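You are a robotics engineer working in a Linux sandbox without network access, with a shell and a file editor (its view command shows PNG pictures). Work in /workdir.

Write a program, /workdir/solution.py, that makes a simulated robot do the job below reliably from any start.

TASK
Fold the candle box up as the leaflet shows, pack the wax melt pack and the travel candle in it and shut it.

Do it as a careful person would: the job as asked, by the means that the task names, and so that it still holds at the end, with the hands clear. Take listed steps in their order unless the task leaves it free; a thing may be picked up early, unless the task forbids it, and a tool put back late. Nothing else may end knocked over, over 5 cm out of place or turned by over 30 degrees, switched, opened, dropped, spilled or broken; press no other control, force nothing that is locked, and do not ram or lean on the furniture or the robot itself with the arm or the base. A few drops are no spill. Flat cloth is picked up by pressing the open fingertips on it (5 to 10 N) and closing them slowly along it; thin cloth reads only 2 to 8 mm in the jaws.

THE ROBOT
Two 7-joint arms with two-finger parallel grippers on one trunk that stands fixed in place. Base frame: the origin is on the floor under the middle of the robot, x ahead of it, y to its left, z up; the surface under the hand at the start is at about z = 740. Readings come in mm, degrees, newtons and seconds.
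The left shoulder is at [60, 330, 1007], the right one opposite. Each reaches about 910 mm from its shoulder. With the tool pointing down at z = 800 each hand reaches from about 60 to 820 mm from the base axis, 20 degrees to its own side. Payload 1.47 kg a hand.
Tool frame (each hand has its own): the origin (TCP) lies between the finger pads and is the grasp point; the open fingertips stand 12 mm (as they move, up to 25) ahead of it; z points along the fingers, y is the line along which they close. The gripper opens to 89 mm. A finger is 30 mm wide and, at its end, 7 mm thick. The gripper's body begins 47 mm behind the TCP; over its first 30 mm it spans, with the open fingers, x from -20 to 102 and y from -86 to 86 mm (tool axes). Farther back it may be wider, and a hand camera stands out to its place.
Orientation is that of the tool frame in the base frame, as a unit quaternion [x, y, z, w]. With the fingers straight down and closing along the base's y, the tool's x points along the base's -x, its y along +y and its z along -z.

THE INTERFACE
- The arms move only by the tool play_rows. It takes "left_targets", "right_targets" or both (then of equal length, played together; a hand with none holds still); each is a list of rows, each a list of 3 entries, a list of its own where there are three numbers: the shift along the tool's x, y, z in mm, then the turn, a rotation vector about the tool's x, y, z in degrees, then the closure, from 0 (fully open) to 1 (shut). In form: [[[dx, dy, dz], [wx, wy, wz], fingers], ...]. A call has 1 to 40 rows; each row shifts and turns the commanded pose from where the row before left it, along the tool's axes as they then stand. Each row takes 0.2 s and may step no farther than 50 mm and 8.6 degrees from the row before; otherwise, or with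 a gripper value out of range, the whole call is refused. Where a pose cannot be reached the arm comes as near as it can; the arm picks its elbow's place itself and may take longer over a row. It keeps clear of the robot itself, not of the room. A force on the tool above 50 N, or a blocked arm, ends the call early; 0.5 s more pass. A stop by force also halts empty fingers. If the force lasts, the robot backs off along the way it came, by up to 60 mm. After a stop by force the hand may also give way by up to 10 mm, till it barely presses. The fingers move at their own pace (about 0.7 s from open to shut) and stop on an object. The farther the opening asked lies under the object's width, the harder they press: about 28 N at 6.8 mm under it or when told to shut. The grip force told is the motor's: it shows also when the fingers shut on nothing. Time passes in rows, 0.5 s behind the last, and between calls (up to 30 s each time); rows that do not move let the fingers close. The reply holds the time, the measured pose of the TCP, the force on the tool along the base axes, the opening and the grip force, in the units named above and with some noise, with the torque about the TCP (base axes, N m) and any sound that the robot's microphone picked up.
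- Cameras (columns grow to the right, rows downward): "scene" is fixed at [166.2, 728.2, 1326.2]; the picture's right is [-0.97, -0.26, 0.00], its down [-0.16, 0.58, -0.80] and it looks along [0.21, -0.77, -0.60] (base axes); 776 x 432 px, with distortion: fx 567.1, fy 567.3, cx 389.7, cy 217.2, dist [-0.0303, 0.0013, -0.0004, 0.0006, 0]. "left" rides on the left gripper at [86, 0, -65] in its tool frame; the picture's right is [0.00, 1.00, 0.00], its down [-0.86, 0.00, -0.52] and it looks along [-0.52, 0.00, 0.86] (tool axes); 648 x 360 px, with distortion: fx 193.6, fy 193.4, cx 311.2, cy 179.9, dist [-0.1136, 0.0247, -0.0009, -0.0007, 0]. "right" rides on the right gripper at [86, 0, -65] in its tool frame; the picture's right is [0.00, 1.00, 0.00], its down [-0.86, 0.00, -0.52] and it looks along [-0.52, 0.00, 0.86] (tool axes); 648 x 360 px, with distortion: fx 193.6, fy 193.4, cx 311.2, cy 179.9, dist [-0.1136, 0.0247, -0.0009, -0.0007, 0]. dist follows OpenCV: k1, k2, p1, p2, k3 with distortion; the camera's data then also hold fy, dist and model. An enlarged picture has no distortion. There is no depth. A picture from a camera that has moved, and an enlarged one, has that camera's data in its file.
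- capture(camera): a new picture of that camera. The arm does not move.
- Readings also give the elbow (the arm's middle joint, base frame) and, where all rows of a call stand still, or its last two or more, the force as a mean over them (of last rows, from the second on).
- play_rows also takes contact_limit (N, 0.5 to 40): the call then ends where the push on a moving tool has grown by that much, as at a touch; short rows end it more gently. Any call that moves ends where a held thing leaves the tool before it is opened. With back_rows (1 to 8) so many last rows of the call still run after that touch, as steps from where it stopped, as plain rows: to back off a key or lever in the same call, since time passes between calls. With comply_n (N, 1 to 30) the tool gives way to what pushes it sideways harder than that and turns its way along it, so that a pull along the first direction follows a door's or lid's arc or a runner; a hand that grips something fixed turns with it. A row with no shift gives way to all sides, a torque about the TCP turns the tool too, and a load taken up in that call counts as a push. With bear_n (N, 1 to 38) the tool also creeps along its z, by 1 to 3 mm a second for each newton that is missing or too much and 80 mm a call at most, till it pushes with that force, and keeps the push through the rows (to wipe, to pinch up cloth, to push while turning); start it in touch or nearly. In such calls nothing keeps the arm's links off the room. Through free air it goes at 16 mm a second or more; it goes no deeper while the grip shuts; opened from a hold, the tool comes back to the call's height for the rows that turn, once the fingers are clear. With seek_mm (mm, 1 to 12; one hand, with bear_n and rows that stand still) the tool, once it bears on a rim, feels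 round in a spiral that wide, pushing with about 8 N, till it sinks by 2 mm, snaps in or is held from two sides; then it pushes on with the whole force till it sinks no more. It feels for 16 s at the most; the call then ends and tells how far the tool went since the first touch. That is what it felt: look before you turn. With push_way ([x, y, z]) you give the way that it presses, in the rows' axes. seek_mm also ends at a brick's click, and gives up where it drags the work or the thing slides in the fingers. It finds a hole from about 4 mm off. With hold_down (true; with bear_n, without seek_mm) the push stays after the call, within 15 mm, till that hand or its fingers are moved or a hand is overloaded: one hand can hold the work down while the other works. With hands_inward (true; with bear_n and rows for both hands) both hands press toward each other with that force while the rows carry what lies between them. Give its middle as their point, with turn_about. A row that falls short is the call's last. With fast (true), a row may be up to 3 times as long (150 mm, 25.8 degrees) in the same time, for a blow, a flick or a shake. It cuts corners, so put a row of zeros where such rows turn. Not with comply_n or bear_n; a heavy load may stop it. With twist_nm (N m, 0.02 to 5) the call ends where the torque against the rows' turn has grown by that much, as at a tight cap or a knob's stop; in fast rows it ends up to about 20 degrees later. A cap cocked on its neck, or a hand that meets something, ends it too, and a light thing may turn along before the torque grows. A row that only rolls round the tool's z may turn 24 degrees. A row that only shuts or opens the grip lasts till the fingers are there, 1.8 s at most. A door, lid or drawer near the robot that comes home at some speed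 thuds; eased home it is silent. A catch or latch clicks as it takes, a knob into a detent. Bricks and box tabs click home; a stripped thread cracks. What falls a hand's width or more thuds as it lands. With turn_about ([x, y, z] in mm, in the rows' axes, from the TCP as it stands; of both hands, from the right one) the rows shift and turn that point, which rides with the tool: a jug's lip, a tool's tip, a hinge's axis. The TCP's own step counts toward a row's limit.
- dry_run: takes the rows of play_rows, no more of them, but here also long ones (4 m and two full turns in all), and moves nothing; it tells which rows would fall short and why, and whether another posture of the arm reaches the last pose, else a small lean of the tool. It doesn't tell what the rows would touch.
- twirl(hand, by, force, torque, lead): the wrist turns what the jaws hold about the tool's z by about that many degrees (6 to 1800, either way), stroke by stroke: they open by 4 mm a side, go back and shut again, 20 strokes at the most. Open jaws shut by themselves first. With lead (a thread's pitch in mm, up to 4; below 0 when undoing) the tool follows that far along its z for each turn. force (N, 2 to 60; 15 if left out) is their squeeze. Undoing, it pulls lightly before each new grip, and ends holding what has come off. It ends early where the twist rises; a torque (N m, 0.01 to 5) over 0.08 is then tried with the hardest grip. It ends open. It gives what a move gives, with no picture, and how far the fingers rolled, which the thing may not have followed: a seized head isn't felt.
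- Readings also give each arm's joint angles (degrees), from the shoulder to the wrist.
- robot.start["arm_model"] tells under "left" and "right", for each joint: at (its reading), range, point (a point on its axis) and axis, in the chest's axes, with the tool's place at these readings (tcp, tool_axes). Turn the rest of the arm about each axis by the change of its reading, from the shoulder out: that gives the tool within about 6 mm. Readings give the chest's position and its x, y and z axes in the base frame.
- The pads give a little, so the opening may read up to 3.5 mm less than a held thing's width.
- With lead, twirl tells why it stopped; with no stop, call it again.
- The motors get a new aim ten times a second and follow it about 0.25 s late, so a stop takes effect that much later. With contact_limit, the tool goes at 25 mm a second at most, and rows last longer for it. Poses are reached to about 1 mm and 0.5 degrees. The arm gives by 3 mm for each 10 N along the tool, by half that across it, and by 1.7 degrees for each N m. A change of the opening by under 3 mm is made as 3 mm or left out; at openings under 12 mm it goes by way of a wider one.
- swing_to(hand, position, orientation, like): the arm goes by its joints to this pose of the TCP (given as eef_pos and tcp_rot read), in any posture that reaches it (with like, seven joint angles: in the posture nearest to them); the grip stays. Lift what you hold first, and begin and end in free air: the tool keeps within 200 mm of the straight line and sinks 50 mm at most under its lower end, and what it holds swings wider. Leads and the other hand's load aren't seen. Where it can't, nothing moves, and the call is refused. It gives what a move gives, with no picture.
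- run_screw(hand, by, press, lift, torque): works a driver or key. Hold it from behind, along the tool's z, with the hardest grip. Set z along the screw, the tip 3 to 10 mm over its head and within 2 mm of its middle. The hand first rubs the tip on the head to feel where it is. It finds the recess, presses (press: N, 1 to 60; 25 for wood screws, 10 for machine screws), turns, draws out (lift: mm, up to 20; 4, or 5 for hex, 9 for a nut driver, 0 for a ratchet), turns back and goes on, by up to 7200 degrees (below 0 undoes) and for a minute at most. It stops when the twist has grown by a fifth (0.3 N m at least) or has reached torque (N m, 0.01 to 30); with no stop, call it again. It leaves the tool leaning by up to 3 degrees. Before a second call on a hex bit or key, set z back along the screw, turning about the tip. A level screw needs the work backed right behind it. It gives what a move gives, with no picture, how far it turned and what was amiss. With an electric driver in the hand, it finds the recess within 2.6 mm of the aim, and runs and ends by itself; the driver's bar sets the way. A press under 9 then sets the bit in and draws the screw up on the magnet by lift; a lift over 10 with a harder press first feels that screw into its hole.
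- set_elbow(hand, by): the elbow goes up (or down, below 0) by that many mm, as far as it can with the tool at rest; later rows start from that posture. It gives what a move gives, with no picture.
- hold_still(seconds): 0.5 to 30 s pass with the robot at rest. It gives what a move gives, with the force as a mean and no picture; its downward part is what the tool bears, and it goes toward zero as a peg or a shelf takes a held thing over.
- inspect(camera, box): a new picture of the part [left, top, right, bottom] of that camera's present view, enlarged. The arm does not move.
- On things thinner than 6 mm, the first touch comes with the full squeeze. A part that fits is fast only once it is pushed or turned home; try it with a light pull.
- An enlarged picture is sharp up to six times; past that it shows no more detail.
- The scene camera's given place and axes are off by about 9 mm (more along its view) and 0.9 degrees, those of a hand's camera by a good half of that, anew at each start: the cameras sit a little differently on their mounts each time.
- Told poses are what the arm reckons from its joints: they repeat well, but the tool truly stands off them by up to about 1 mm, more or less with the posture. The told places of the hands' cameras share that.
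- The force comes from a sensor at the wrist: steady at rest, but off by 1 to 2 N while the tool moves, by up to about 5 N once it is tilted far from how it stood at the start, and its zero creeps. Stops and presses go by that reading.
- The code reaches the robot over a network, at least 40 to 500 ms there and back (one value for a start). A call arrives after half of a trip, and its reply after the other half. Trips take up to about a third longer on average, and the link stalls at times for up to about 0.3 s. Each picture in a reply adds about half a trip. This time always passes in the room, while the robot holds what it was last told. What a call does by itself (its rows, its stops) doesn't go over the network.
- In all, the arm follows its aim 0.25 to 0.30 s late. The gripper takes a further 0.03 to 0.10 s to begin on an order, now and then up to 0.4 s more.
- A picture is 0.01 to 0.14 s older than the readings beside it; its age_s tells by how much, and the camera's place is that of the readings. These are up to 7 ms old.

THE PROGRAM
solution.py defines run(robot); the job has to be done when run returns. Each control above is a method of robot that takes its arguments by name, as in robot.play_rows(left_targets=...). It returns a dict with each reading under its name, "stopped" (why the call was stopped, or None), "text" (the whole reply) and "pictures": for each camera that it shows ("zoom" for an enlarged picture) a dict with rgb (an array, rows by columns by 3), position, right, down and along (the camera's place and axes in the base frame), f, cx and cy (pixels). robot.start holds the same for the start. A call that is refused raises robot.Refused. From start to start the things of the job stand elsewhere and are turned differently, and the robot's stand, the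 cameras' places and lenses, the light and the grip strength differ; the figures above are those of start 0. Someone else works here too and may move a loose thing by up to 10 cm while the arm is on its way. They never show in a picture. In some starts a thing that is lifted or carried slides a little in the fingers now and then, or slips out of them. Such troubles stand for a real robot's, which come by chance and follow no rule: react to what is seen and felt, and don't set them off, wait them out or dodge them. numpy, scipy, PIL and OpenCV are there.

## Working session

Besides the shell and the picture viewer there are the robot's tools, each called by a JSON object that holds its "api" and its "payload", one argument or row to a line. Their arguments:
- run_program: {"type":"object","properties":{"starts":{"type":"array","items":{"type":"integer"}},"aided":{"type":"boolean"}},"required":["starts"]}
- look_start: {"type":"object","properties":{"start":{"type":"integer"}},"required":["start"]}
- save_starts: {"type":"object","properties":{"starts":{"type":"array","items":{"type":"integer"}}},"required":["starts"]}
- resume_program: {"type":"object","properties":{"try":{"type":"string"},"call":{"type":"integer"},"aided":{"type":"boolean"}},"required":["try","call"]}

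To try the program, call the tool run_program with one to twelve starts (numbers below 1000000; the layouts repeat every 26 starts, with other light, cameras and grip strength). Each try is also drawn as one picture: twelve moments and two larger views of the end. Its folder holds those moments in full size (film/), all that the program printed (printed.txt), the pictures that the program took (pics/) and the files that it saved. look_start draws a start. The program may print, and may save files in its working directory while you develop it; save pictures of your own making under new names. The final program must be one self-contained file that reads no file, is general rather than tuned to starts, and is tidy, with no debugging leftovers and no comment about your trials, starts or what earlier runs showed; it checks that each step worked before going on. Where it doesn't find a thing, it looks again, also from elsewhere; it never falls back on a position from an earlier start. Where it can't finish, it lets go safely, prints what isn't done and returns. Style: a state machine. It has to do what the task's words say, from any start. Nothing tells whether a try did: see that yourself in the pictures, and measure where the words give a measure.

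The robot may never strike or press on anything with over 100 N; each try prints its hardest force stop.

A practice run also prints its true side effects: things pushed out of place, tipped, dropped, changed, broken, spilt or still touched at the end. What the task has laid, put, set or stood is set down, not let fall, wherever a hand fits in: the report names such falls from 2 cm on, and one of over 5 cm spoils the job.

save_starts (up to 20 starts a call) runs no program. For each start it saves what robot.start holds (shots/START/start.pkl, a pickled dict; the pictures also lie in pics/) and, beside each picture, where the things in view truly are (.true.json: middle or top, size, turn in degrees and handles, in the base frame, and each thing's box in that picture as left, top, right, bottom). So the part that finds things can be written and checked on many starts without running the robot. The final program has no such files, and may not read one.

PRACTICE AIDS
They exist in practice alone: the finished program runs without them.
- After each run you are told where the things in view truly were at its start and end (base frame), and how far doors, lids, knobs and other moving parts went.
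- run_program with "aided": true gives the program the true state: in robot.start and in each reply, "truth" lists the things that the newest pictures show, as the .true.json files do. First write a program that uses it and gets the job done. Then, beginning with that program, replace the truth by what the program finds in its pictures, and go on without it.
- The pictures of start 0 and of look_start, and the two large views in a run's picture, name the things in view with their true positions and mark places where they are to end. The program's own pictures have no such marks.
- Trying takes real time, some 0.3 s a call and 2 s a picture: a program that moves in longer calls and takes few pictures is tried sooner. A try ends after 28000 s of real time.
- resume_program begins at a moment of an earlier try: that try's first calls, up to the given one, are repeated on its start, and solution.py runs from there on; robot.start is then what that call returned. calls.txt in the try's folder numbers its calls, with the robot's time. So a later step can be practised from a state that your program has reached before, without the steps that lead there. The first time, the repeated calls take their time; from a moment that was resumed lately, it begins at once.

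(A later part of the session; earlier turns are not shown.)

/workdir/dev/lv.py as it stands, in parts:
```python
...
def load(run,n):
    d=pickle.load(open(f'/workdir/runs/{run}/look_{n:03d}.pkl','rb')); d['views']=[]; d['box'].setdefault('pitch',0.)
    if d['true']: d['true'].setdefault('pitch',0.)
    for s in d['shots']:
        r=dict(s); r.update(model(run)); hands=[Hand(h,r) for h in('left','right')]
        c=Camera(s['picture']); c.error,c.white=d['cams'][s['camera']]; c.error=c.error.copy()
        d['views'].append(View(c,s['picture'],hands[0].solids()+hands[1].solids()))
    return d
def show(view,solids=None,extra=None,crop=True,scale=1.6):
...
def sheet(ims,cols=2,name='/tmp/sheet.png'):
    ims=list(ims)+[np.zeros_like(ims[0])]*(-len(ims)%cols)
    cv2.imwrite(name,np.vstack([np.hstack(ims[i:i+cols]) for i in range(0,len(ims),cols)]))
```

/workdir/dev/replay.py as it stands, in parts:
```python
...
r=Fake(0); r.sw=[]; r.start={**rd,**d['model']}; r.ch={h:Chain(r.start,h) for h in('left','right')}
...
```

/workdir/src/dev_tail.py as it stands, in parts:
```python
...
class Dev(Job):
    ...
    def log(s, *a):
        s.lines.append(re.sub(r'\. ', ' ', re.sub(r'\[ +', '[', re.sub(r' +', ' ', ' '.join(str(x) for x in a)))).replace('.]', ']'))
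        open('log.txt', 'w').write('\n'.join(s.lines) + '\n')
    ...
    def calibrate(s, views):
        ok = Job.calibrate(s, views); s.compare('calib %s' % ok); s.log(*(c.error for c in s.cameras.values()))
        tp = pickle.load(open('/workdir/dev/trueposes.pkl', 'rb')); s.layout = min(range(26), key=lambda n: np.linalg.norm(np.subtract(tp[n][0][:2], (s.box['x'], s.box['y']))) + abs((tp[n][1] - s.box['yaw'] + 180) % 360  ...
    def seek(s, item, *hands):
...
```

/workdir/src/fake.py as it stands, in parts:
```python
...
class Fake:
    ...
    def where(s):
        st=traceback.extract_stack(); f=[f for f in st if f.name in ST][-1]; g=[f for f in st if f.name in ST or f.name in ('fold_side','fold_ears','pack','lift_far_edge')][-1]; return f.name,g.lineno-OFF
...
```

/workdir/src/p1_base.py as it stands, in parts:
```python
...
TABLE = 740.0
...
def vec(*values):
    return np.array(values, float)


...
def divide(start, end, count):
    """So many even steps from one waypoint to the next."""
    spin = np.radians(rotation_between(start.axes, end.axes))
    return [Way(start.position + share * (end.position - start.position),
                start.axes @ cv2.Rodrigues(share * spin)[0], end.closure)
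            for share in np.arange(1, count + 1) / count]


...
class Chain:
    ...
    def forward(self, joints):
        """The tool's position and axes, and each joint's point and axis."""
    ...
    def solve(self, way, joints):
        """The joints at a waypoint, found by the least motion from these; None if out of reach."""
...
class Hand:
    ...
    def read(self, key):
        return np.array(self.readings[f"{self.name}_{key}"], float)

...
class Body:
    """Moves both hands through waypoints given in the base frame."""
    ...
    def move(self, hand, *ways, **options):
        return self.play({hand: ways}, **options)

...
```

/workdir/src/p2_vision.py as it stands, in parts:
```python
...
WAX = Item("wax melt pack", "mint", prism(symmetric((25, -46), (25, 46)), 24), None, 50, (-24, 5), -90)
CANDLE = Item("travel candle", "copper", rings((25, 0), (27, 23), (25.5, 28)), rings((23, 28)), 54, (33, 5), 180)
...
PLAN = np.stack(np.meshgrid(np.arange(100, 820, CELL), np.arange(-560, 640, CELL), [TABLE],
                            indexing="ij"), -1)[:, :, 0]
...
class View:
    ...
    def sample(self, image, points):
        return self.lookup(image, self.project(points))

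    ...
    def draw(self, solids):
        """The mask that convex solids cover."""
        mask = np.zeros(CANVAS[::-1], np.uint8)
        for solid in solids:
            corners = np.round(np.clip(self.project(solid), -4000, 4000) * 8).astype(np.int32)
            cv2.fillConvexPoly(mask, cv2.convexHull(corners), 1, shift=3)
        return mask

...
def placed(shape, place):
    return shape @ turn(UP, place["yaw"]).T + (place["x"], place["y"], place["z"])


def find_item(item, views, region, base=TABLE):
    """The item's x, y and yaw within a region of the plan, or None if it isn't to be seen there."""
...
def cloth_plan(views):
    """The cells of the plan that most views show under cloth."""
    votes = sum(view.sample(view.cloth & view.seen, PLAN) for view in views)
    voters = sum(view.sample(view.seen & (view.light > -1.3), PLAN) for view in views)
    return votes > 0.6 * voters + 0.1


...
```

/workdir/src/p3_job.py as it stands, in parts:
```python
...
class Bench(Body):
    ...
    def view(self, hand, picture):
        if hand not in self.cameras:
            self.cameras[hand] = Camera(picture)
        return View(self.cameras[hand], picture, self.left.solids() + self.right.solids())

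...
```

```bash
cd /workdir; cat > /tmp/plan.py <<'E'
import sys; sys.path.insert(0,'/workdir/dev')
from lv import *
ims=[]
for run in sys.argv[1:]:
    views=sum((load(run,n)['views'] for n in (1,2)),[])
    P=np.stack(np.meshgrid(np.arange(820,100,-1.5), np.arange(640,-560,-1.5), [TABLE],indexing="ij"), -1)[:, :, 0]
    st=[np.where(v.sample(v.seen,P)[...,None]>.99,v.sample(v.rgb,P),np.nan) for v in views]
    im=np.clip(np.nan_to_num(np.nanmedian(st,axis=0))*190,0,255).astype(np.uint8)[...,::-1].copy()
    c=cv2.resize(np.uint8(cloth_plan(views))[::-1,::-1],im.shape[1::-1],interpolation=cv2.INTER_NEAREST)
    cv2.drawContours(im,cv2.findContours(c,cv2.RETR_LIST,cv2.CHAIN_APPROX_NONE)[0],-1,(0,0,255),1)
    for y in range(-500,601,100): cv2.putText(im,str(y),(int((640-y)/1.5),470),0,.35,(255,0,255)); cv2.line(im,(int((640-y)/1.5),470),(int((640-y)/1.5),480),(255,0,255))
    ims.append(im)
sheet(ims)
E
python /tmp/plan.py 063_start44 063_start40 063_start35 063_start32 2>/dev/null
```

```text
(no output)
```

View /tmp/sheet.png

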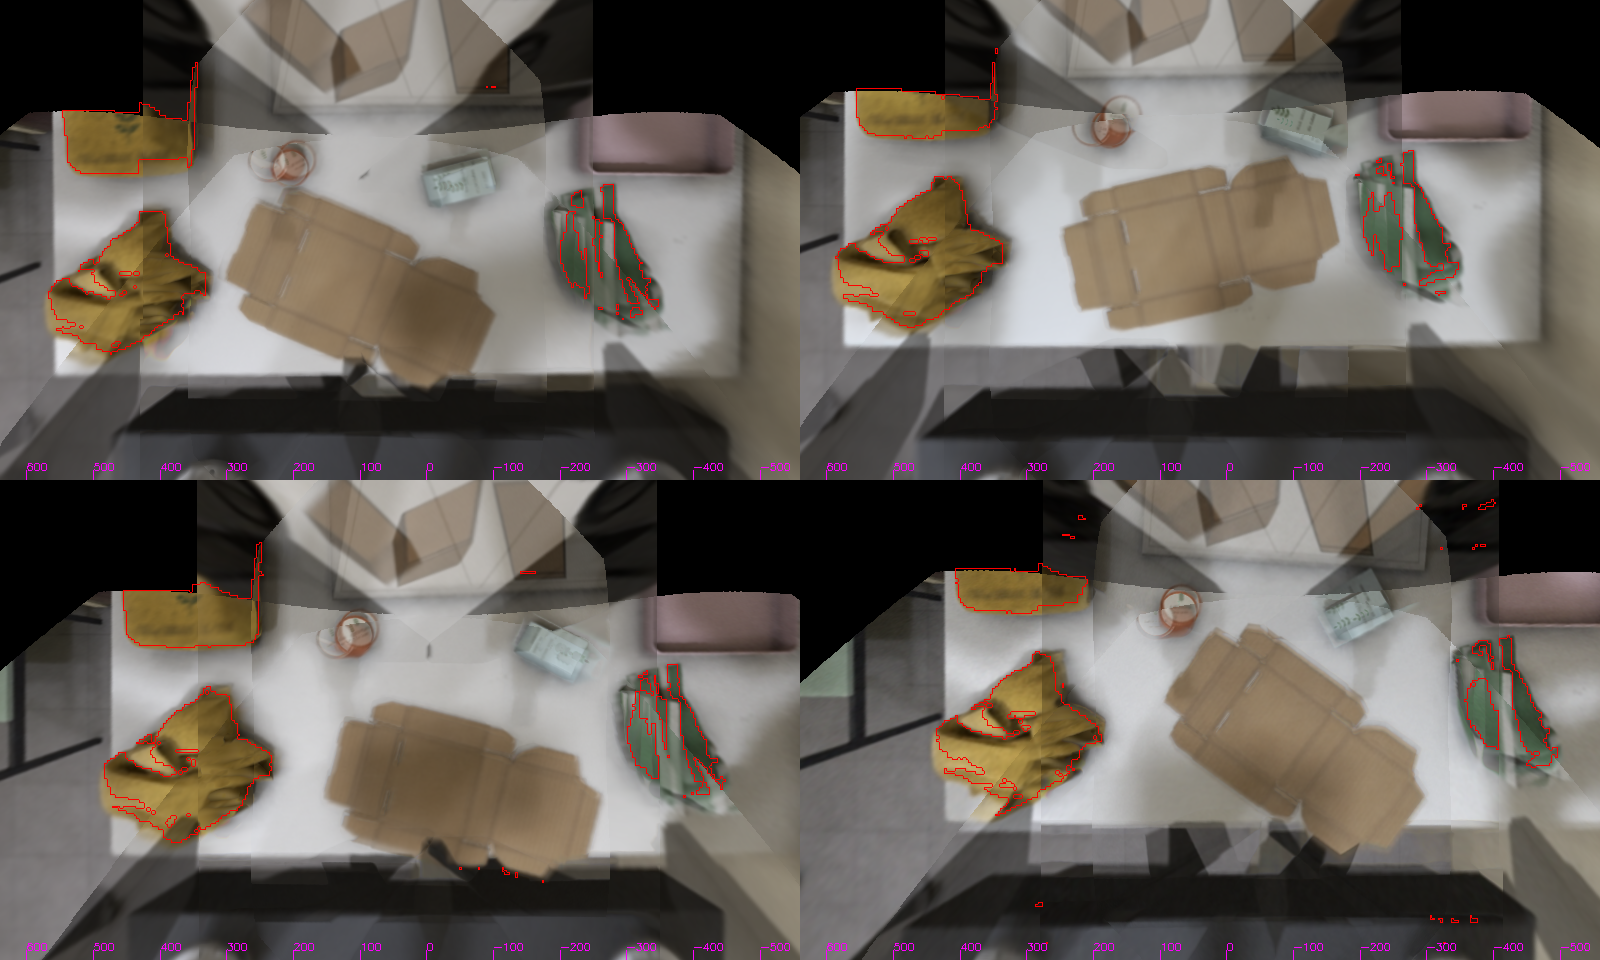

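```bash
cd /workdir; cat > /tmp/cl.py <<'E'
import sys; sys.path.insert(0,'/workdir/dev')
from lv import *
import re
MID={**dict.fromkeys((0,1,4,7,10,12,13,14,17,18,22,24),62),**dict.fromkeys((5,11,16,19,20),12),**dict.fromkeys((2,9,15,21,23,25),-38),**dict.fromkeys((3,6,8),-88)}
EDGE=[200,250,250,300,300,250,300,200,300,250,200,250,200,250,300,300,350,350,250,200,300,300,300,250,350,250]
for d in sorted(glob.glob('/workdir/runs/05[4-9]_*')+glob.glob('/workdir/runs/06*')):
    run=os.path.basename(d); n=int(run.split('start')[1])%26
    try:
        L=[load(run,k) for k in (1,2)]
        if L[0]['state']!='survey' or L[1]['state']!='survey': continue
    except Exception as e: continue
    views=sum((l['views'] for l in L),[]); st=pickle.load(open(sorted(glob.glob(d+'/state_*.pkl'))[1],'rb')); box=st['box']
    out=[]
    for th,frac in ((-.13,.6),(-.09,.6),(-.06,.6),(-.06,.4),(-.045,.5)):
        for v in views:
            red,light,blue=np.log(v.rgb).transpose(2,0,1); v.cloth=(light-blue>.5)|(cv2.GaussianBlur(red-light,(0,0),1.)<th)
        votes = sum(view.sample(view.cloth & view.seen, PLAN) for view in views)
        voters = sum(view.sample(view.seen & (view.light > -1.3), PLAN) for view in views)
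        cp=votes>frac*voters+.1; edge=st['edge']
        band = (PLAN[:, 0, 0] > edge + 20) & (PLAN[:, 0, 0] < edge + 220)
        taken = PLAN[0, cp[band].sum(axis=0) >= 4, 1]
        out.append((int(max(taken[taken < box["y"] - 100], default=-999)-MID[n]),int(min(taken[taken > box["y"] + 100], default=999)-MID[n])))
    print(run,n,st['edge'],EDGE[n],out)
E
python /tmp/cl.py
```

```text
054_start0 0 196.0 200 [(-302, 270), (-302, 270), (-282, 270), (-282, 266), (-282, 266)]
054_start16 16 348.0 350 [(-276, 268), (-276, 268), (-276, 268), (-272, 268), (-276, 268)]
054_start19 19 200.0 200 [(-296, 276), (-292, 276), (-292, 276), (-268, 276), (-292, 276)]
054_start2 2 248.0 250 [(-274, 274), (-274, 274), (-274, 274), (-262, 274), (-274, 274)]
054_start20 20 296.0 300 [(-276, 268), (-272, 268), (-272, 268), (-264, 268), (-268, 268)]
054_start5 5 252.0 250 [(-268, 276), (-268, 276), (-268, 276), (-264, 272), (-264, 276)]
055_start0 0 196.0 200 [(-302, 270), (-302, 270), (-282, 270), (-282, 266), (-282, 270)]
055_start2 2 248.0 250 [(-278, 274), (-278, 274), (-278, 274), (-274, 274), (-278, 274)]
055_start20 20 296.0 300 [(-276, 268), (-272, 268), (-272, 268), (-264, 268), (-268, 268)]
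055_start5 5 252.0 250 [(-272, 276), (-272, 276), (-272, 276), (-264, 272), (-272, 272)]
058_start0 0 196.0 200 [(-302, 270), (-302, 270), (-282, 270), (-282, 266), (-282, 270)]
058_start2 2 248.0 250 [(-278, 274), (-278, 274), (-278, 274), (-266, 274), (-278, 274)]
058_start24 24 348.0 350 [(-274, 262), (-274, 262), (-274, 262), (-270, 262), (-270, 262)]
058_start5 5 252.0 250 [(-268, 276), (-268, 276), (-268, 276), (-264, 272), (-268, 276)]
059_start0 0 196.0 200 [(-302, 270), (-302, 270), (-282, 270), (-282, 270), (-282, 270)]
059_start2 2 248.0 250 [(-282, 274), (-282, 274), (-282, 274), (-270, 274), (-282, 274)]
059_start3 3 296.0 300 [(-264, 272), (-264, 272), (-260, 272), (-260, 268), (-260, 272)]
059_start5 5 252.0 250 [(-272, 276), (-272, 276), (-272, 276), (-264, 272), (-268, 276)]
060_start15 15 300.0 300 [(-266, 270), (-262, 270), (-262, 270), (-262, 270), (-262, 270)]
060_start2 2 248.0 250 [(-278, 274), (-278, 274), (-278, 274), (-262, 274), (-274, 274)]
060_start25 25 252.0 250 [(-270, 274), (-266, 274), (-266, 274), (-262, 270), (-266, 274)]
060_start5 5 252.0 250 [(-268, 276), (-268, 276), (-268, 276), (-264, 272), (-268, 276)]
061_start0 0 196.0 200 [(-302, 270), (-302, 270), (-282, 270), (-282, 270), (-282, 270)]
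061_start15 15 300.0 300 [(-266, 274), (-262, 274), (-262, 274), (-262, 270), (-262, 270)]
061_start2 2 248.0 250 [(-278, 274), (-278, 274), (-278, 274), (-270, 274), (-278, 274)]
061_start25 25 248.0 250 [(-270, 274), (-270, 274), (-270, 274), (-262, 274), (-266, 274)]
061_start4 4 300.0 300 [(-278, 274), (-278, 274), (-278, 274), (-274, 274), (-274, 274)]
061_start8 8 300.0 300 [(-268, 280), (-268, 280), (-268, 280), (-260, 276), (-264, 276)]
062_start26 0 196.0 200 [(-286, 278), (-278, 278), (-278, 278), (-278, 278), (-274, 278)]
062_start33 7 196.0 200 [(-290, 270), (-286, 270), (-286, 270), (-286, 270), (-282, 270)]
062_start34 8 300.0 300 [(-268, 284), (-268, 284), (-268, 284), (-260, 268), (-264, 284)]
062_start35 9 224.0 250 [(-266, 270), (-266, 270), (-266, 270), (-266, 270), (-262, 270)]
062_start39 13 196.0 250 [(-306, 274), (-298, 274), (-294, 274), (-294, 270), (-294, 274)]
062_start42 16 348.0 350 [(-276, 272), (-272, 272), (-272, 272), (-268, 272), (-268, 272)]
062_start43 17 348.0 350 [(-290, 274), (-286, 274), (-274, 274), (-262, 270), (-274, 274)]
062_start46 20 296.0 300 [(-260, 272), (-260, 272), (-256, 272), (-256, 272), (-256, 272)]
063_start27 1 248.0 250 [(-262, 270), (-262, 270), (-258, 270), (-258, 266), (-258, 266)]
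063_start32 6 300.0 300 [(-276, 280), (-272, 280), (-268, 280), (-264, 276), (-268, 276)]
063_start35 9 252.0 250 [(-266, 270), (-266, 270), (-262, 270), (-262, 270), (-262, 270)]
063_start36 10 248.0 200 [(-266, 274), (-266, 274), (-266, 274), (-262, 270), (-262, 270)]
063_start37 11 252.0 250 [(-304, 284), (-304, 284), (-304, 284), (-304, 280), (-304, 280)]
063_start38 12 196.0 200 [(-294, 274), (-278, 274), (-278, 274), (-278, 270), (-278, 274)]
063_start39 13 200.0 250 [(-306, 274), (-302, 274), (-294, 274), (-290, 270), (-294, 274)]
063_start40 14 304.0 300 [(-270, 274), (-270, 274), (-266, 274), (-266, 274), (-266, 274)]
063_start44 18 252.0 250 [(-266, 270), (-262, 270), (-262, 270), (-262, 270), (-262, 270)]
063_start45 19 196.0 200 [(-276, 272), (-276, 272), (-276, 272), (-272, 268), (-272, 272)]
063_start48 22 300.0 300 [(-282, 270), (-278, 270), (-278, 270), (-278, 270), (-278, 270)]
063_start50 24 352.0 350 [(-282, 270), (-282, 270), (-278, 270), (-270, 270), (-278, 270)]
```

```bash
cd /workdir; cat > /tmp/cl.py <<'E'
import sys; sys.path.insert(0,'/workdir/dev')
from lv import *
import re
MID={**dict.fromkeys((0,1,4,7,10,12,13,14,17,18,22,24),62),**dict.fromkeys((5,11,16,19,20),12),**dict.fromkeys((2,9,15,21,23,25),-38),**dict.fromkeys((3,6,8),-88)}
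for d in sorted(glob.glob('/workdir/runs/054_*')+glob.glob('/workdir/runs/06[0-3]*')):
    run=os.path.basename(d); n=int(run.split('start')[1])%26
    try:
        L=[load(run,k) for k in (1,2)]
        if L[0]['state']!='survey' or L[1]['state']!='survey': continue
    except Exception as e: continue
    views=sum((l['views'] for l in L),[]); st=pickle.load(open(sorted(glob.glob(d+'/state_*.pkl'))[1],'rb')); box=st['box']; edge=st['edge']
    band = (PLAN[:, 0, 0] > edge + 20) & (PLAN[:, 0, 0] < edge + 220)
    out=[]
    for th in(-.7,-.5):
        votes = sum(view.sample(view.bare&(view.light>th), PLAN) for view in views)
        voters = sum(view.sample(view.seen, PLAN) for view in views)
        share=(votes[band].sum(0)/(voters[band].sum(0)+1))
        ys=PLAN[0,share>.4,1]; out.append((int(ys.min()-MID[n]),int(ys.max()-MID[n])))
    t=st['truth']; e=[t[k]['centre'][0]-o for k,o in(('yellow t-shirt',140),('towel',169)) if k in t]
    print(run,n,MID[n],edge,e,out)
E
python /tmp/cl.py
```

```text
054_start0 0 62 196.0 [200.0, 200.0] [(-622, 574), (-622, 510)]
054_start16 16 12 348.0 [350.0, 350.0] [(-572, 624), (-524, 564)]
054_start19 19 12 200.0 [200.0] [(-572, 624), (-572, 624)]
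054_start2 2 -38 248.0 [250.0] [(-522, 674), (-522, 618)]
054_start20 20 12 296.0 [300.0] [(-572, 616), (-524, 504)]
054_start5 5 12 252.0 [250.0, 250.0] [(-572, 624), (-572, 624)]
060_start15 15 -38 300.0 [300.0, 300.0] [(-522, 674), (-522, 610)]
060_start2 2 -38 248.0 [250.0, 250.0] [(-522, 674), (-522, 514)]
060_start25 25 -38 252.0 [250.0, 250.0] [(-522, 674), (-522, 502)]
060_start5 5 12 252.0 [250.0, 250.0] [(-572, 624), (-572, 624)]
061_start0 0 62 196.0 [200.0, 200.0] [(-598, 574), (-530, 510)]
061_start15 15 -38 300.0 [300.0, 300.0] [(-522, 674), (-522, 610)]
061_start2 2 -38 248.0 [250.0, 250.0] [(-522, 674), (-522, 514)]
061_start25 25 -38 248.0 [250.0, 250.0] [(-522, 674), (-522, 506)]
061_start4 4 62 300.0 [300.0, 300.0] [(-622, 574), (-622, 514)]
061_start8 8 -88 300.0 [300.0, 300.0] [(-472, 724), (-472, 524)]
062_start26 0 62 196.0 [200.0, 200.0] [(-546, 574), (-530, 574)]
062_start33 7 62 196.0 [200.0, 200.0] [(-622, 574), (-622, 574)]
062_start34 8 -88 300.0 [300.0] [(-472, 724), (-472, 512)]
062_start35 9 -38 224.0 [250.0, 250.0] [(-522, 674), (-502, 614)]
062_start39 13 62 196.0 [200.0] [(-622, 574), (-622, 574)]
062_start42 16 12 348.0 [350.0, 350.0] [(-572, 624), (-528, 508)]
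062_start43 17 62 348.0 [350.0] [(-622, 538), (-622, 510)]
062_start46 20 12 296.0 [300.0] [(-572, 536), (-528, 504)]
063_start27 1 62 248.0 [250.0] [(-622, 574), (-622, 574)]
063_start32 6 -88 300.0 [300.0, 300.0] [(-472, 724), (-472, 548)]
063_start35 9 -38 252.0 [250.0, 250.0] [(-522, 674), (-502, 586)]
063_start36 10 62 248.0 [250.0, 250.0] [(-622, 574), (-622, 502)]
063_start37 11 12 252.0 [250.0, 250.0] [(-572, 624), (-532, 624)]
063_start38 12 62 196.0 [200.0, 200.0] [(-526, 574), (-514, 574)]
063_start39 13 62 200.0 [200.0] [(-622, 574), (-622, 574)]
063_start40 14 62 304.0 [300.0] [(-622, 574), (-622, 534)]
063_start44 18 62 252.0 [250.0, 250.0] [(-622, 574), (-622, 526)]
063_start45 19 12 196.0 [200.0, 200.0] [(-572, 624), (-532, 504)]
063_start48 22 62 300.0 [300.0] [(-622, 574), (-622, 514)]
063_start50 24 62 352.0 [350.0] [(-622, 574), (-622, 506)]
```

```bash
cd /workdir; cat > /tmp/w45.py <<'E'
import sys
sys.argv=['x','063_start45','236','4']
src=open('/workdir/dev/replay.py').read()
exec(src)
ch=r.ch['right']
def meas(q):
    p,R,P,A=ch.forward(q); return -P[3,1]+85*abs(A[3,1])+55,P[3],P[5],p
last=None
for w,l,ql,qr,_,_ in r.rec[:30]:
    print('line',l,qr,'%.0f'%meas(qr)[0],*meas(qr)[1:])
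E
python /tmp/w45.py 2>&1 | cut -c1-150 | grep -v '^     \[' | head -60; ls runs/063_start45 | tr '\n' ' '; python - <<'E'
import pickle,glob,numpy as np
for f in sorted(glob.glob('/workdir/runs/063_start45/state_*.pkl'))[-2:]:
    d=pickle.load(open(f,'rb')); print(f,d['joints'],d['aims']['right'][0])
E
```

```text
look call 230 room 502.0 {'left': array([  7., -30.,  10., 141.,   6.,  68.,  13.]), 'right': array([-75.,  -4., 119., 121.,   4.,  57., -48.])}
689 right [ 369. -263.  970.] 
    12 [ 24.  -1.  21. 115.   0.  66. -45.] 
    12 [  2.  -1.  43. 115.   1.  66. -46.] 
    13 [-51. -33.  81. 113.  34.  75. -71.] 
    17 [  8. -32.   4. 136.   2.  76. -80.]
SWING right [-73.   2. 119. 114.  -2.  66. -43.] -> [ 24.  -1.  21. 115.   0.  66. -45.]
690 left [397.  34. 948.] 
    0 None
line 689 [-74.  -1. 119. 118.   0.  62. -45.] 405 [  96. -289. 1300.] [ 337.  -52. 1205.] [392.   1. 958.]
line 689 [-73.   2. 119. 114.  -2.  66. -43.] 417 [  99. -302. 1301.] [ 339.  -54. 1235.] [392.   1. 988.]
line -689 [-64.   2. 110. 114.  -2.  66. -44.] 415 [ 100. -300. 1300.] [ 340.  -53. 1232.] [392.   1. 985.]
line -689 [-56.   1. 101. 114.  -2.  66. -44.] 413 [ 101. -299. 1300.] [ 340.  -52. 1230.] [392.   1. 983.]
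line -689 [-47.   1.  92. 114.  -2.  66. -44.] 412 [ 101. -297. 1300.] [ 341.  -51. 1229.] [391.   1. 981.]
line -689 [-38.   1.  83. 114.  -1.  66. -44.] 410 [ 100. -296. 1300.] [ 341.  -50. 1228.] [391.   1. 980.]
line -689 [-29.   1.  74. 114.  -1.  66. -44.] 409 [  99. -294. 1300.] [ 340.  -49. 1227.] [391.   1. 979.]
line -689 [-20.   0.  66. 114.  -1.  66. -44.] 408 [  98. -293. 1300.] [ 340.  -49. 1228.] [392.   1. 979.]
line -689 [-11.   0.  57. 114.  -1.  66. -45.] 408 [  97. -293. 1300.] [ 339.  -49. 1228.] [392.   1. 980.]
line -689 [ -3.  -0.  48. 115.  -0.  66. -45.] 408 [  96. -293. 1300.] [ 339.  -49. 1229.] [392.   1. 982.]
line -689 [  6.  -0.  39. 115.  -0.  66. -45.] 408 [  94. -293. 1300.] [ 338.  -50. 1231.] [392.   1. 984.]
line -689 [ 15.  -1.  30. 115.  -0.  66. -45.] 409 [  93. -294. 1301.] [ 337.  -51. 1233.] [392.   1. 986.]
line -689 [ 24.  -1.  21. 115.   0.  66. -45.] 410 [  92. -295. 1301.] [ 337.  -52. 1235.] [392.   1. 988.]
line 689 [ 22.  -8.  19. 122.   2.  65. -51.] 430 [  64. -310. 1304.] [ 328.  -91. 1232.] [388. -43. 985.]
line 689 [ 20. -13.  16. 128.   4.  65. -56.] 447 [  37. -323. 1304.] [ 320. -129. 1229.] [384. -87. 982.]
line 689 [ 18. -19.  12. 133.   4.  65. -62.] 462 [  13. -334. 1301.] [ 312. -167. 1226.] [ 380. -131.  979.]
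line 689 [ 17. -24.   9. 138.   4.  65. -67.] 474 [  -9. -342. 1296.] [ 306. -204. 1223.] [ 377. -175.  976.]
line 689 [ 14. -28.   5. 142.   2.  65. -72.] 484 [ -28. -348. 1291.] [ 299. -242. 1220.] [ 373. -219.  973.]
line 689 [ 12. -31.   0. 145.  -0.  66. -78.] 490 [ -43. -352. 1286.] [ 294. -279. 1217.] [ 369. -263.  970.]
line 690 [ 12. -31.   0. 145.  -0.  66. -78.] 490 [ -43. -352. 1286.] [ 294. -279. 1217.] [ 369. -263.  970.]
line 690 [ 12. -31.   0. 145.  -0.  66. -78.] 490 [ -43. -352. 1286.] [ 294. -279. 1217.] [ 369. -263.  970.]
line 690 [ 12. -31.   0. 145.  -0.  66. -78.] 490 [ -43. -352. 1286.] [ 294. -279. 1217.] [ 369. -263.  970.]
line 690 [ 12. -31.   0. 145.  -0.  66. -78.] 490 [ -43. -352. 1286.] [ 294. -279. 1217.] [ 369. -263.  970.]
line 690 [ 12. -31.   0. 145.  -0.  66. -78.] 490 [ -43. -352. 1286.] [ 294. -279. 1217.] [ 369. -263.  970.]
line 701 [ 12. -31.   0. 145.  -0.  66. -78.] 490 [ -43. -352. 1286.] [ 294. -279. 1217.] [ 369. -263.  970.]
line 701 [ 12. -31.   0. 145.  -0.  66. -78.] 490 [ -43. -352. 1286.] [ 294. -279. 1217.] [ 369. -263.  970.]
line 701 [ 12. -31.   0. 145.  -0.  66. -78.] 490 [ -43. -352. 1286.] [ 294. -279. 1217.] [ 369. -263.  970.]
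line 701 [ 12. -31.   0. 145.  -0.  66. -78.] 490 [ -43. -352. 1286.] [ 294. -279. 1217.] [ 369. -263.  970.]
line 701 [ 12. -31.   0. 145.  -0.  66. -78.] 490 [ -43. -352. 1286.] [ 294. -279. 1217.] [ 369. -263.  970.]
line 701 [ 12. -31.   0. 145.  -0.  66. -78.] 490 [ -43. -352. 1286.] [ 294. -279. 1217.] [ 369. -263.  970.]
calls.txt film film.png log.txt look_001.pkl look_002.pkl look_003.pkl look_004.pkl look_005.pkl look_006.pkl look_007.pkl look_008.pkl look_009.pkl look_010.pkl look_011.pkl look_012.pkl look_013.pkl look_014.pkl look_015.pkl look_016.pkl look_017.pkl look_018.pkl look_019.pkl look_020.pkl look_021.pkl look_022.pkl look_023.pkl look_024.pkl look_025.pkl look_026.pkl look_027.pkl look_028.pkl look_029.pkl look_030.pkl pics printed.txt solution.py state_000.pkl state_008.pkl state_031.pkl state_048.pkl state_070.pkl state_087.pkl state_111.pkl state_131.pkl state_168.pkl state_175.pkl state_209.pkl state_236.pkl /workdir/runs/063_start45/state_209.pkl {'left': array([  7.6, -29.4,  11.3, 152.8,   6.9,  56.3,  13.5]), 'right': array([-41.8, -43.2,  63.4, 124.3,  24.2,  82.6,   8.6])} [ 369.86814184 -133.22510651 1000.        ]
/workdir/runs/063_start45/state_236.pkl {'left': array([  6.6, -29.7,  10. , 141.2,   5.5,  68.2,  13.1]), 'right': array([-75.2,  -4.4, 119.2, 121. ,   4.3,  56.8, -48.3])} [391.00905329   1.2636489  928.29954987]
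```

```bash
cd /workdir; cat src/p1_base.py > solution.py; cat >> solution.py <<'E'

import pickle
np.set_printoptions(precision=1, suppress=True, linewidth=250)
def run(robot):
    d = pickle.load(open('/workdir/runs/063_start45/state_236.pkl','rb')); robot.start.update(d['model'])
    b = Body(robot); h = b.right; ch = h.chain
    def meas(q):
        p,R,P,A=ch.forward(q); return round(-P[3,1]+85*abs(A[3,1])+55),P[3]
    print(robot.start['text'][:600])
    print(h.joints, h.position, meas(h.joints), 'left', b.left.joints, b.left.position)
    goal = h.aim._replace(position=vec(369,-263,970))
    for w in divide(h.aim, goal, 12):
        pred = ch.solve(w, h.joints)
        r = b.move(h, w, step=45.)
        print(h.joints, meas(h.joints), h.read('elbow'), 'pred', pred, meas(pred)[0], [l for l in r['text'].split('\n') if 'lean' in l])
        if meas(h.joints)[0] > 525: break
E
```

```text
(no output)
```

{"api": "resume_program", "payload": {
  "try": "063_start45",
  "call": 238,
  "aided": true
}}

```text
start 45: the program ran to its end; ended at 482 s after 7 calls; force stops 0; side effects: none; picture: runs/064_start45/film.png
truly, at the start (base frame, mm): candle box middle [326.0, 112.0, 741.0], turned -146.0 degrees; wax melt pack middle [523.0, -121.0, 752.0], turned -86.0 degrees; candle box inside top [327.0, 111.0, 743.0], turned -146.0 degrees; travel candle middle [533.0, 144.0, 754.0], turned -88.0 degrees; candle box lid flap middle [457.0, -84.0, 741.0], turned to 0.0 degrees (shut 90.0, open 0.0); candle box lid middle [416.0, -23.0, 741.0], turned to -0.0 degrees (shut 90.0, open 0.0); candle box right lid wing middle [352.0, -68.0, 741.0], turned to 0.0 degrees (shut 90.0, open 0.0); candle box left lid wing middle [483.0, 19.0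, 741.0], turned to 0.0 degrees (shut 90.0, open 0.0); candle box back wall middle [372.0, 43.0, 741.0], turned to -0.0 degrees (shut 90.0, open 0.0); box leaflet middle [693.0, 10.0, 873.0], turned -89.0 degrees; candle box right back ear middle [298.0, -6.0, 741.0], turned to 0.0 degrees (shut 90.0, open 0.0); yellow t-shirt middle [340.0, 386.0, 768.0], its own corners (two of the hem, then the upper outer ends) [[277.0, 404.0, 742.0], [306.0, 317.0, 742.0], [336.0, 290.0, 741.0], [296.0, 468.0, 741.0]], the middle of its top edge [440.0, 365.0, 742.0], 20% lying open; candle box left back ear middle [445.0, 92.0, 741.0], turned to 0.0 degrees (shut 90.0, open 0.0); towel middle [369.0, -311.0, 759.0], its own corners [[275.0, -314.0, 741.0], [359.0, -355.0, 741.0], [493.0, -332.0, 741.0], [440.0, -306.0, 772.0]], 20% lying open; candle box left front ear middle [352.0, 232.0, 741.0], turned to -0.0 degrees (shut 90.0, open 0.0); candle box inner wall middle [254.0, 220.0, 741.0], turned to 0.0 degrees (shut 90.0, open 0.0)
truly, at the end (base frame, mm): candle box middle [368.0, 8.0, 741.0], turned -180.0 degrees; wax melt pack middle [394.0, -2.0, 755.0], turned 0.0 degrees; candle box inside top [368.0, 6.0, 743.0], turned -180.0 degrees; travel candle middle [533.0, 144.0, 754.0], turned -88.0 degrees; candle box lid flap middle [369.0, -161.0, 871.0], turned to 54.4 degrees (shut 90.0, open 0.0); candle box lid middle [369.0, -124.0, 813.0], turned to 0.6 degrees (shut 90.0, open 0.0); candle box left lid wing middle [443.0, -118.0, 822.0], turned to 46.4 degrees (shut 90.0, open 0.0); candle box right lid wing middle [295.0, -118.0, 822.0], turned to 48.2 degrees (shut 90.0, open 0.0); candle box back wall middle [368.0, -70.0, 756.0], turned to 46.3 degrees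 (shut 90.0, open 0.0); candle box left back ear middle [416.0, -55.0, 761.0], turned to 84.7 degrees (shut 90.0, open 0.0); candle box right back ear middle [321.0, -55.0, 761.0], turned to 85.1 degrees (shut 90.0, open 0.0); candle box wall top middle [368.0, 69.0, 781.0], turned to 81.1 degrees (shut 90.0, open 0.0); towel middle [369.0, -311.0, 759.0], its own corners [[275.0, -314.0, 741.0], [359.0, -355.0, 741.0], [493.0, -332.0, 741.0], [439.0, -311.0, 771.0]], 19% lying open; yellow t-shirt middle [340.0, 386.0, 768.0], its own corners (two of the hem, then the upper outer ends) [[277.0, 404.0, 742.0], [306.0, 317.0, 742.0], [336.0, 290.0, 741.0], [296.0, 468.0, 741.0]], the middle of its top edge [440.0, 365.0, 742.0], 20% lying open; candle box front wall middle [368.0, 72.0, 761.0], turned to 89.3 degrees (shut 90.0, open 0.0); candle box left side middle [438.0, 8.0, 761.0], turned to 88.6 degrees (shut 90.0, open 0.0)
truly, parts that move: candle box lid flap turns from 90 (shut) to 0 (open) degrees: 0 at the start, -0.1 to 99 on the way, 54.4 at the end; candle box lid turns from 90 (shut) to 0 (open) degrees: -0 at the start, -1.6 to 10.2 on the way, 0.6 at the end; candle box right lid wing turns from 90 (shut) to 0 (open) degrees: 0 at the start, 0 to 96.1 on the way, 48.2 at the end; candle box left lid wing turns from 90 (shut) to 0 (open) degrees: 0 at the start, 0 to 94.9 on the way, 46.4 at the end; candle box back wall turns from 90 (shut) to 0 (open) degrees: -0 at the start, -1 to 90.7 on the way, 46.3 at the end; candle box right back ear turns from 90 (shut) to 0 (open) degrees: 0 at the start, -0.2 to 142.3 on the way, 85.1 at the end; candle box left back ear turns from 90 (shut) to 0 (open) degrees: 0 at the start, 0 to 142.1 on the way, 84.7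 at the end; candle box left front ear turns from 90 (shut) to 0 (open) degrees: -0 at the start, -0 to 142 on the way, 89.5 at the end
t: 476.0
left_eef_pos: [368.9, 227.2, 984.7]
left_tcp_rot: [1.0, -0.002, 0.0, 0.002]
left_contact_force: [-0.3, 0.7, 0.5]
left_ft_torque: [-0.12, -0.05, 0.01]
left_grip_width: 46.4
left_gripper_force: 0.1
left_joint angles: [6.6, -29.7, 10.0, 141.2, 5.5, 68.2, 13.1]
left_elbow: [-40.1, 331.9, 1287.0]
right_eef_pos: [391.6, 1.3, 988.3]
right_tcp_rot: [0.706, 0.708, 0.001, 0.004]
right_contact_force: [0.3, 0.4, 0.2]
right_ft_torque: [-0.05, 0.04, 0.0]
right_grip_width: 88.8
right_gripper_force: 0.0
right_joint angles: [-128.7, 1.1, 173.9, 114.6, -0.6, 66.3, -44.7]
right_elbow: [93.8, -297.0, 130
[-128.7    1.1  173.9  114.6   -0.6   66.3  -44.7] [391.6   1.3 988.3] (412, array([  93.5, -297.3, 1301. ])) left [  6.6 -29.7  10.  141.2   5.5  68.2  13.1] [368.9 227.2 984.7]
[-128.4    4.3  172.   118.5   -1.1   65.6  -46.1] (428, array([  84.3, -311.3, 1303.1])) [  84.1 -310.8 1302.9] pred [-129.5    4.1  173.1  118.3   -1.    65.7  -46.1] 427 []
[-128.2    7.4  170.2  121.9   -1.9   65.2  -47.4] (443, array([  75.4, -325. , 1304.2])) [  74.9 -325.  1303.9] pred [-129.2    7.2  171.1  121.8   -1.7   65.2  -47.5] 442 []
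[-119.3   10.9  160.1  125.2   -4.5   64.9  -47.2] (464, array([  72.2, -344.9, 1304. ])) [  72. -345. 1304.] pred [-129.1   10.3  169.2  125.    -2.6   64.9  -48.8] 457 []
[-116.    14.4  155.3  128.1   -7.1   64.9  -47.3] (484, array([  68. , -363.7, 1302.6])) [  68.1 -363.8 1303.1] pred [-120.4   13.9  159.2  128.    -5.9   64.9  -48.3] 480 []
[-113.6   18.3  151.4  131.   -10.    65.3  -47.1] (505, array([  63.7, -384.4, 1299.6])) [  64.  -383.9 1300.1] pred [-117.3   17.5  154.5  130.8   -8.7   65.2  -48.2] 500 []
[-114.3   21.7  150.1  133.5  -12.1   65.7  -47.7] (522, array([  56.7, -401.1, 1296. ])) [  57. -401. 1296.] pred [-115.1   21.3  150.6  133.3  -11.8   65.7  -48.1] 520 []
[-115.2   25.1  148.7  136.   -14.4   66.2  -48.4] (540, array([  49. , -417.5, 1291.3])) [  49.  -417.2 1291.1] pred [-116.    24.6  149.3  135.7  -13.9   66.3  -48.8] 537 []
```

```bash
cd /workdir
cat > /tmp/it.py <<'E'
import sys; sys.path.insert(0,'/workdir/dev')
from lv import *
ims=[]
for a in sys.argv[1:]:
    run,n,which,*b=a.split(':'); L=load(run,int(n)); item=WAX if which=='w' else CANDLE
    st=pickle.load(open(sorted(glob.glob(f'/workdir/runs/{run}/state_*.pkl'))[1],'rb'))
    p=find_item(item,L['views'],st['region'],TABLE+(2.6 if b else 0)); t=L['truth'][item.name]
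    print(a,L['state'],p and {k:round(v,1) for k,v in p.items()},t['centre'],t['yaw'],'box',vec(L['box']['x'],L['box']['y']),vec(L['true']['x'],L['true']['y']))
    v=L['views'][0]; im=show(v,None,[placed(item.shape,p)] if p else None,scale=1.0)
    m=(v.colours[item.colour]&v.seen); im2=im.copy(); im2[m]=(0,255,255); ims+= [im,im2]
    if item is CANDLE:
        red,light,blue=np.log(v.rgb).transpose(2,0,1); tr=v.draw([placed(item.shape,dict(x=t['centre'][0],y=t['centre'][1],z=740,yaw=0))])>0
        for nm,k in(('true',m&tr),('other',m&~tr)):
            if k.any(): print('   ',nm,k.sum(),'warm',np.percentile((light-blue)[k],[5,25,50,75,95]).round(2).tolist(),'ruddy',np.percentile((red-light)[k],[5,50,95]).round(2).tolist())
sheet(ims)
E
python /tmp/it.py 063_start32:32:c 063_start37:33:c 063_start45:30:w:b
```

```text
063_start32:32:c pack_candle {'x': np.float64(632.0), 'y': np.float64(-403.0), 'z': 740.0, 'yaw': 0} [613.0, 71.0, 754.0] -90.0 box [439.4 -36. ] [437.7 -36. ]
    true 381 warm [0.06, 0.1, 0.15, 0.22, 0.29] ruddy [0.12, 0.26, 0.44]
    other 1999 warm [-0.03, -0.02, -0.0, 0.05, 0.14] ruddy [0.12, 0.15, 0.2]
063_start37:33:c pack_candle {'x': np.float64(580.5), 'y': np.float64(-301.1), 'z': 740.0, 'yaw': 0} [569.0, 170.0, 754.0] -93.0 box [429.9  42.8] [429.   42.1]
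    true 453 warm [0.06, 0.1, 0.16, 0.24, 0.32] ruddy [0.13, 0.28, 0.47]
    other 835 warm [-0.02, -0.01, 0.0, 0.09, 0.18] ruddy [0.12, 0.15, 0.21]
063_start45:30:w:b pack_wax {'x': np.float64(397.2), 'y': np.float64(33.5), 'z': 742.6, 'yaw': np.float64(92.0)} [394.0, -2.0, 755.0] 0.0 box [368.9   6.7] [368.    7.6]
```

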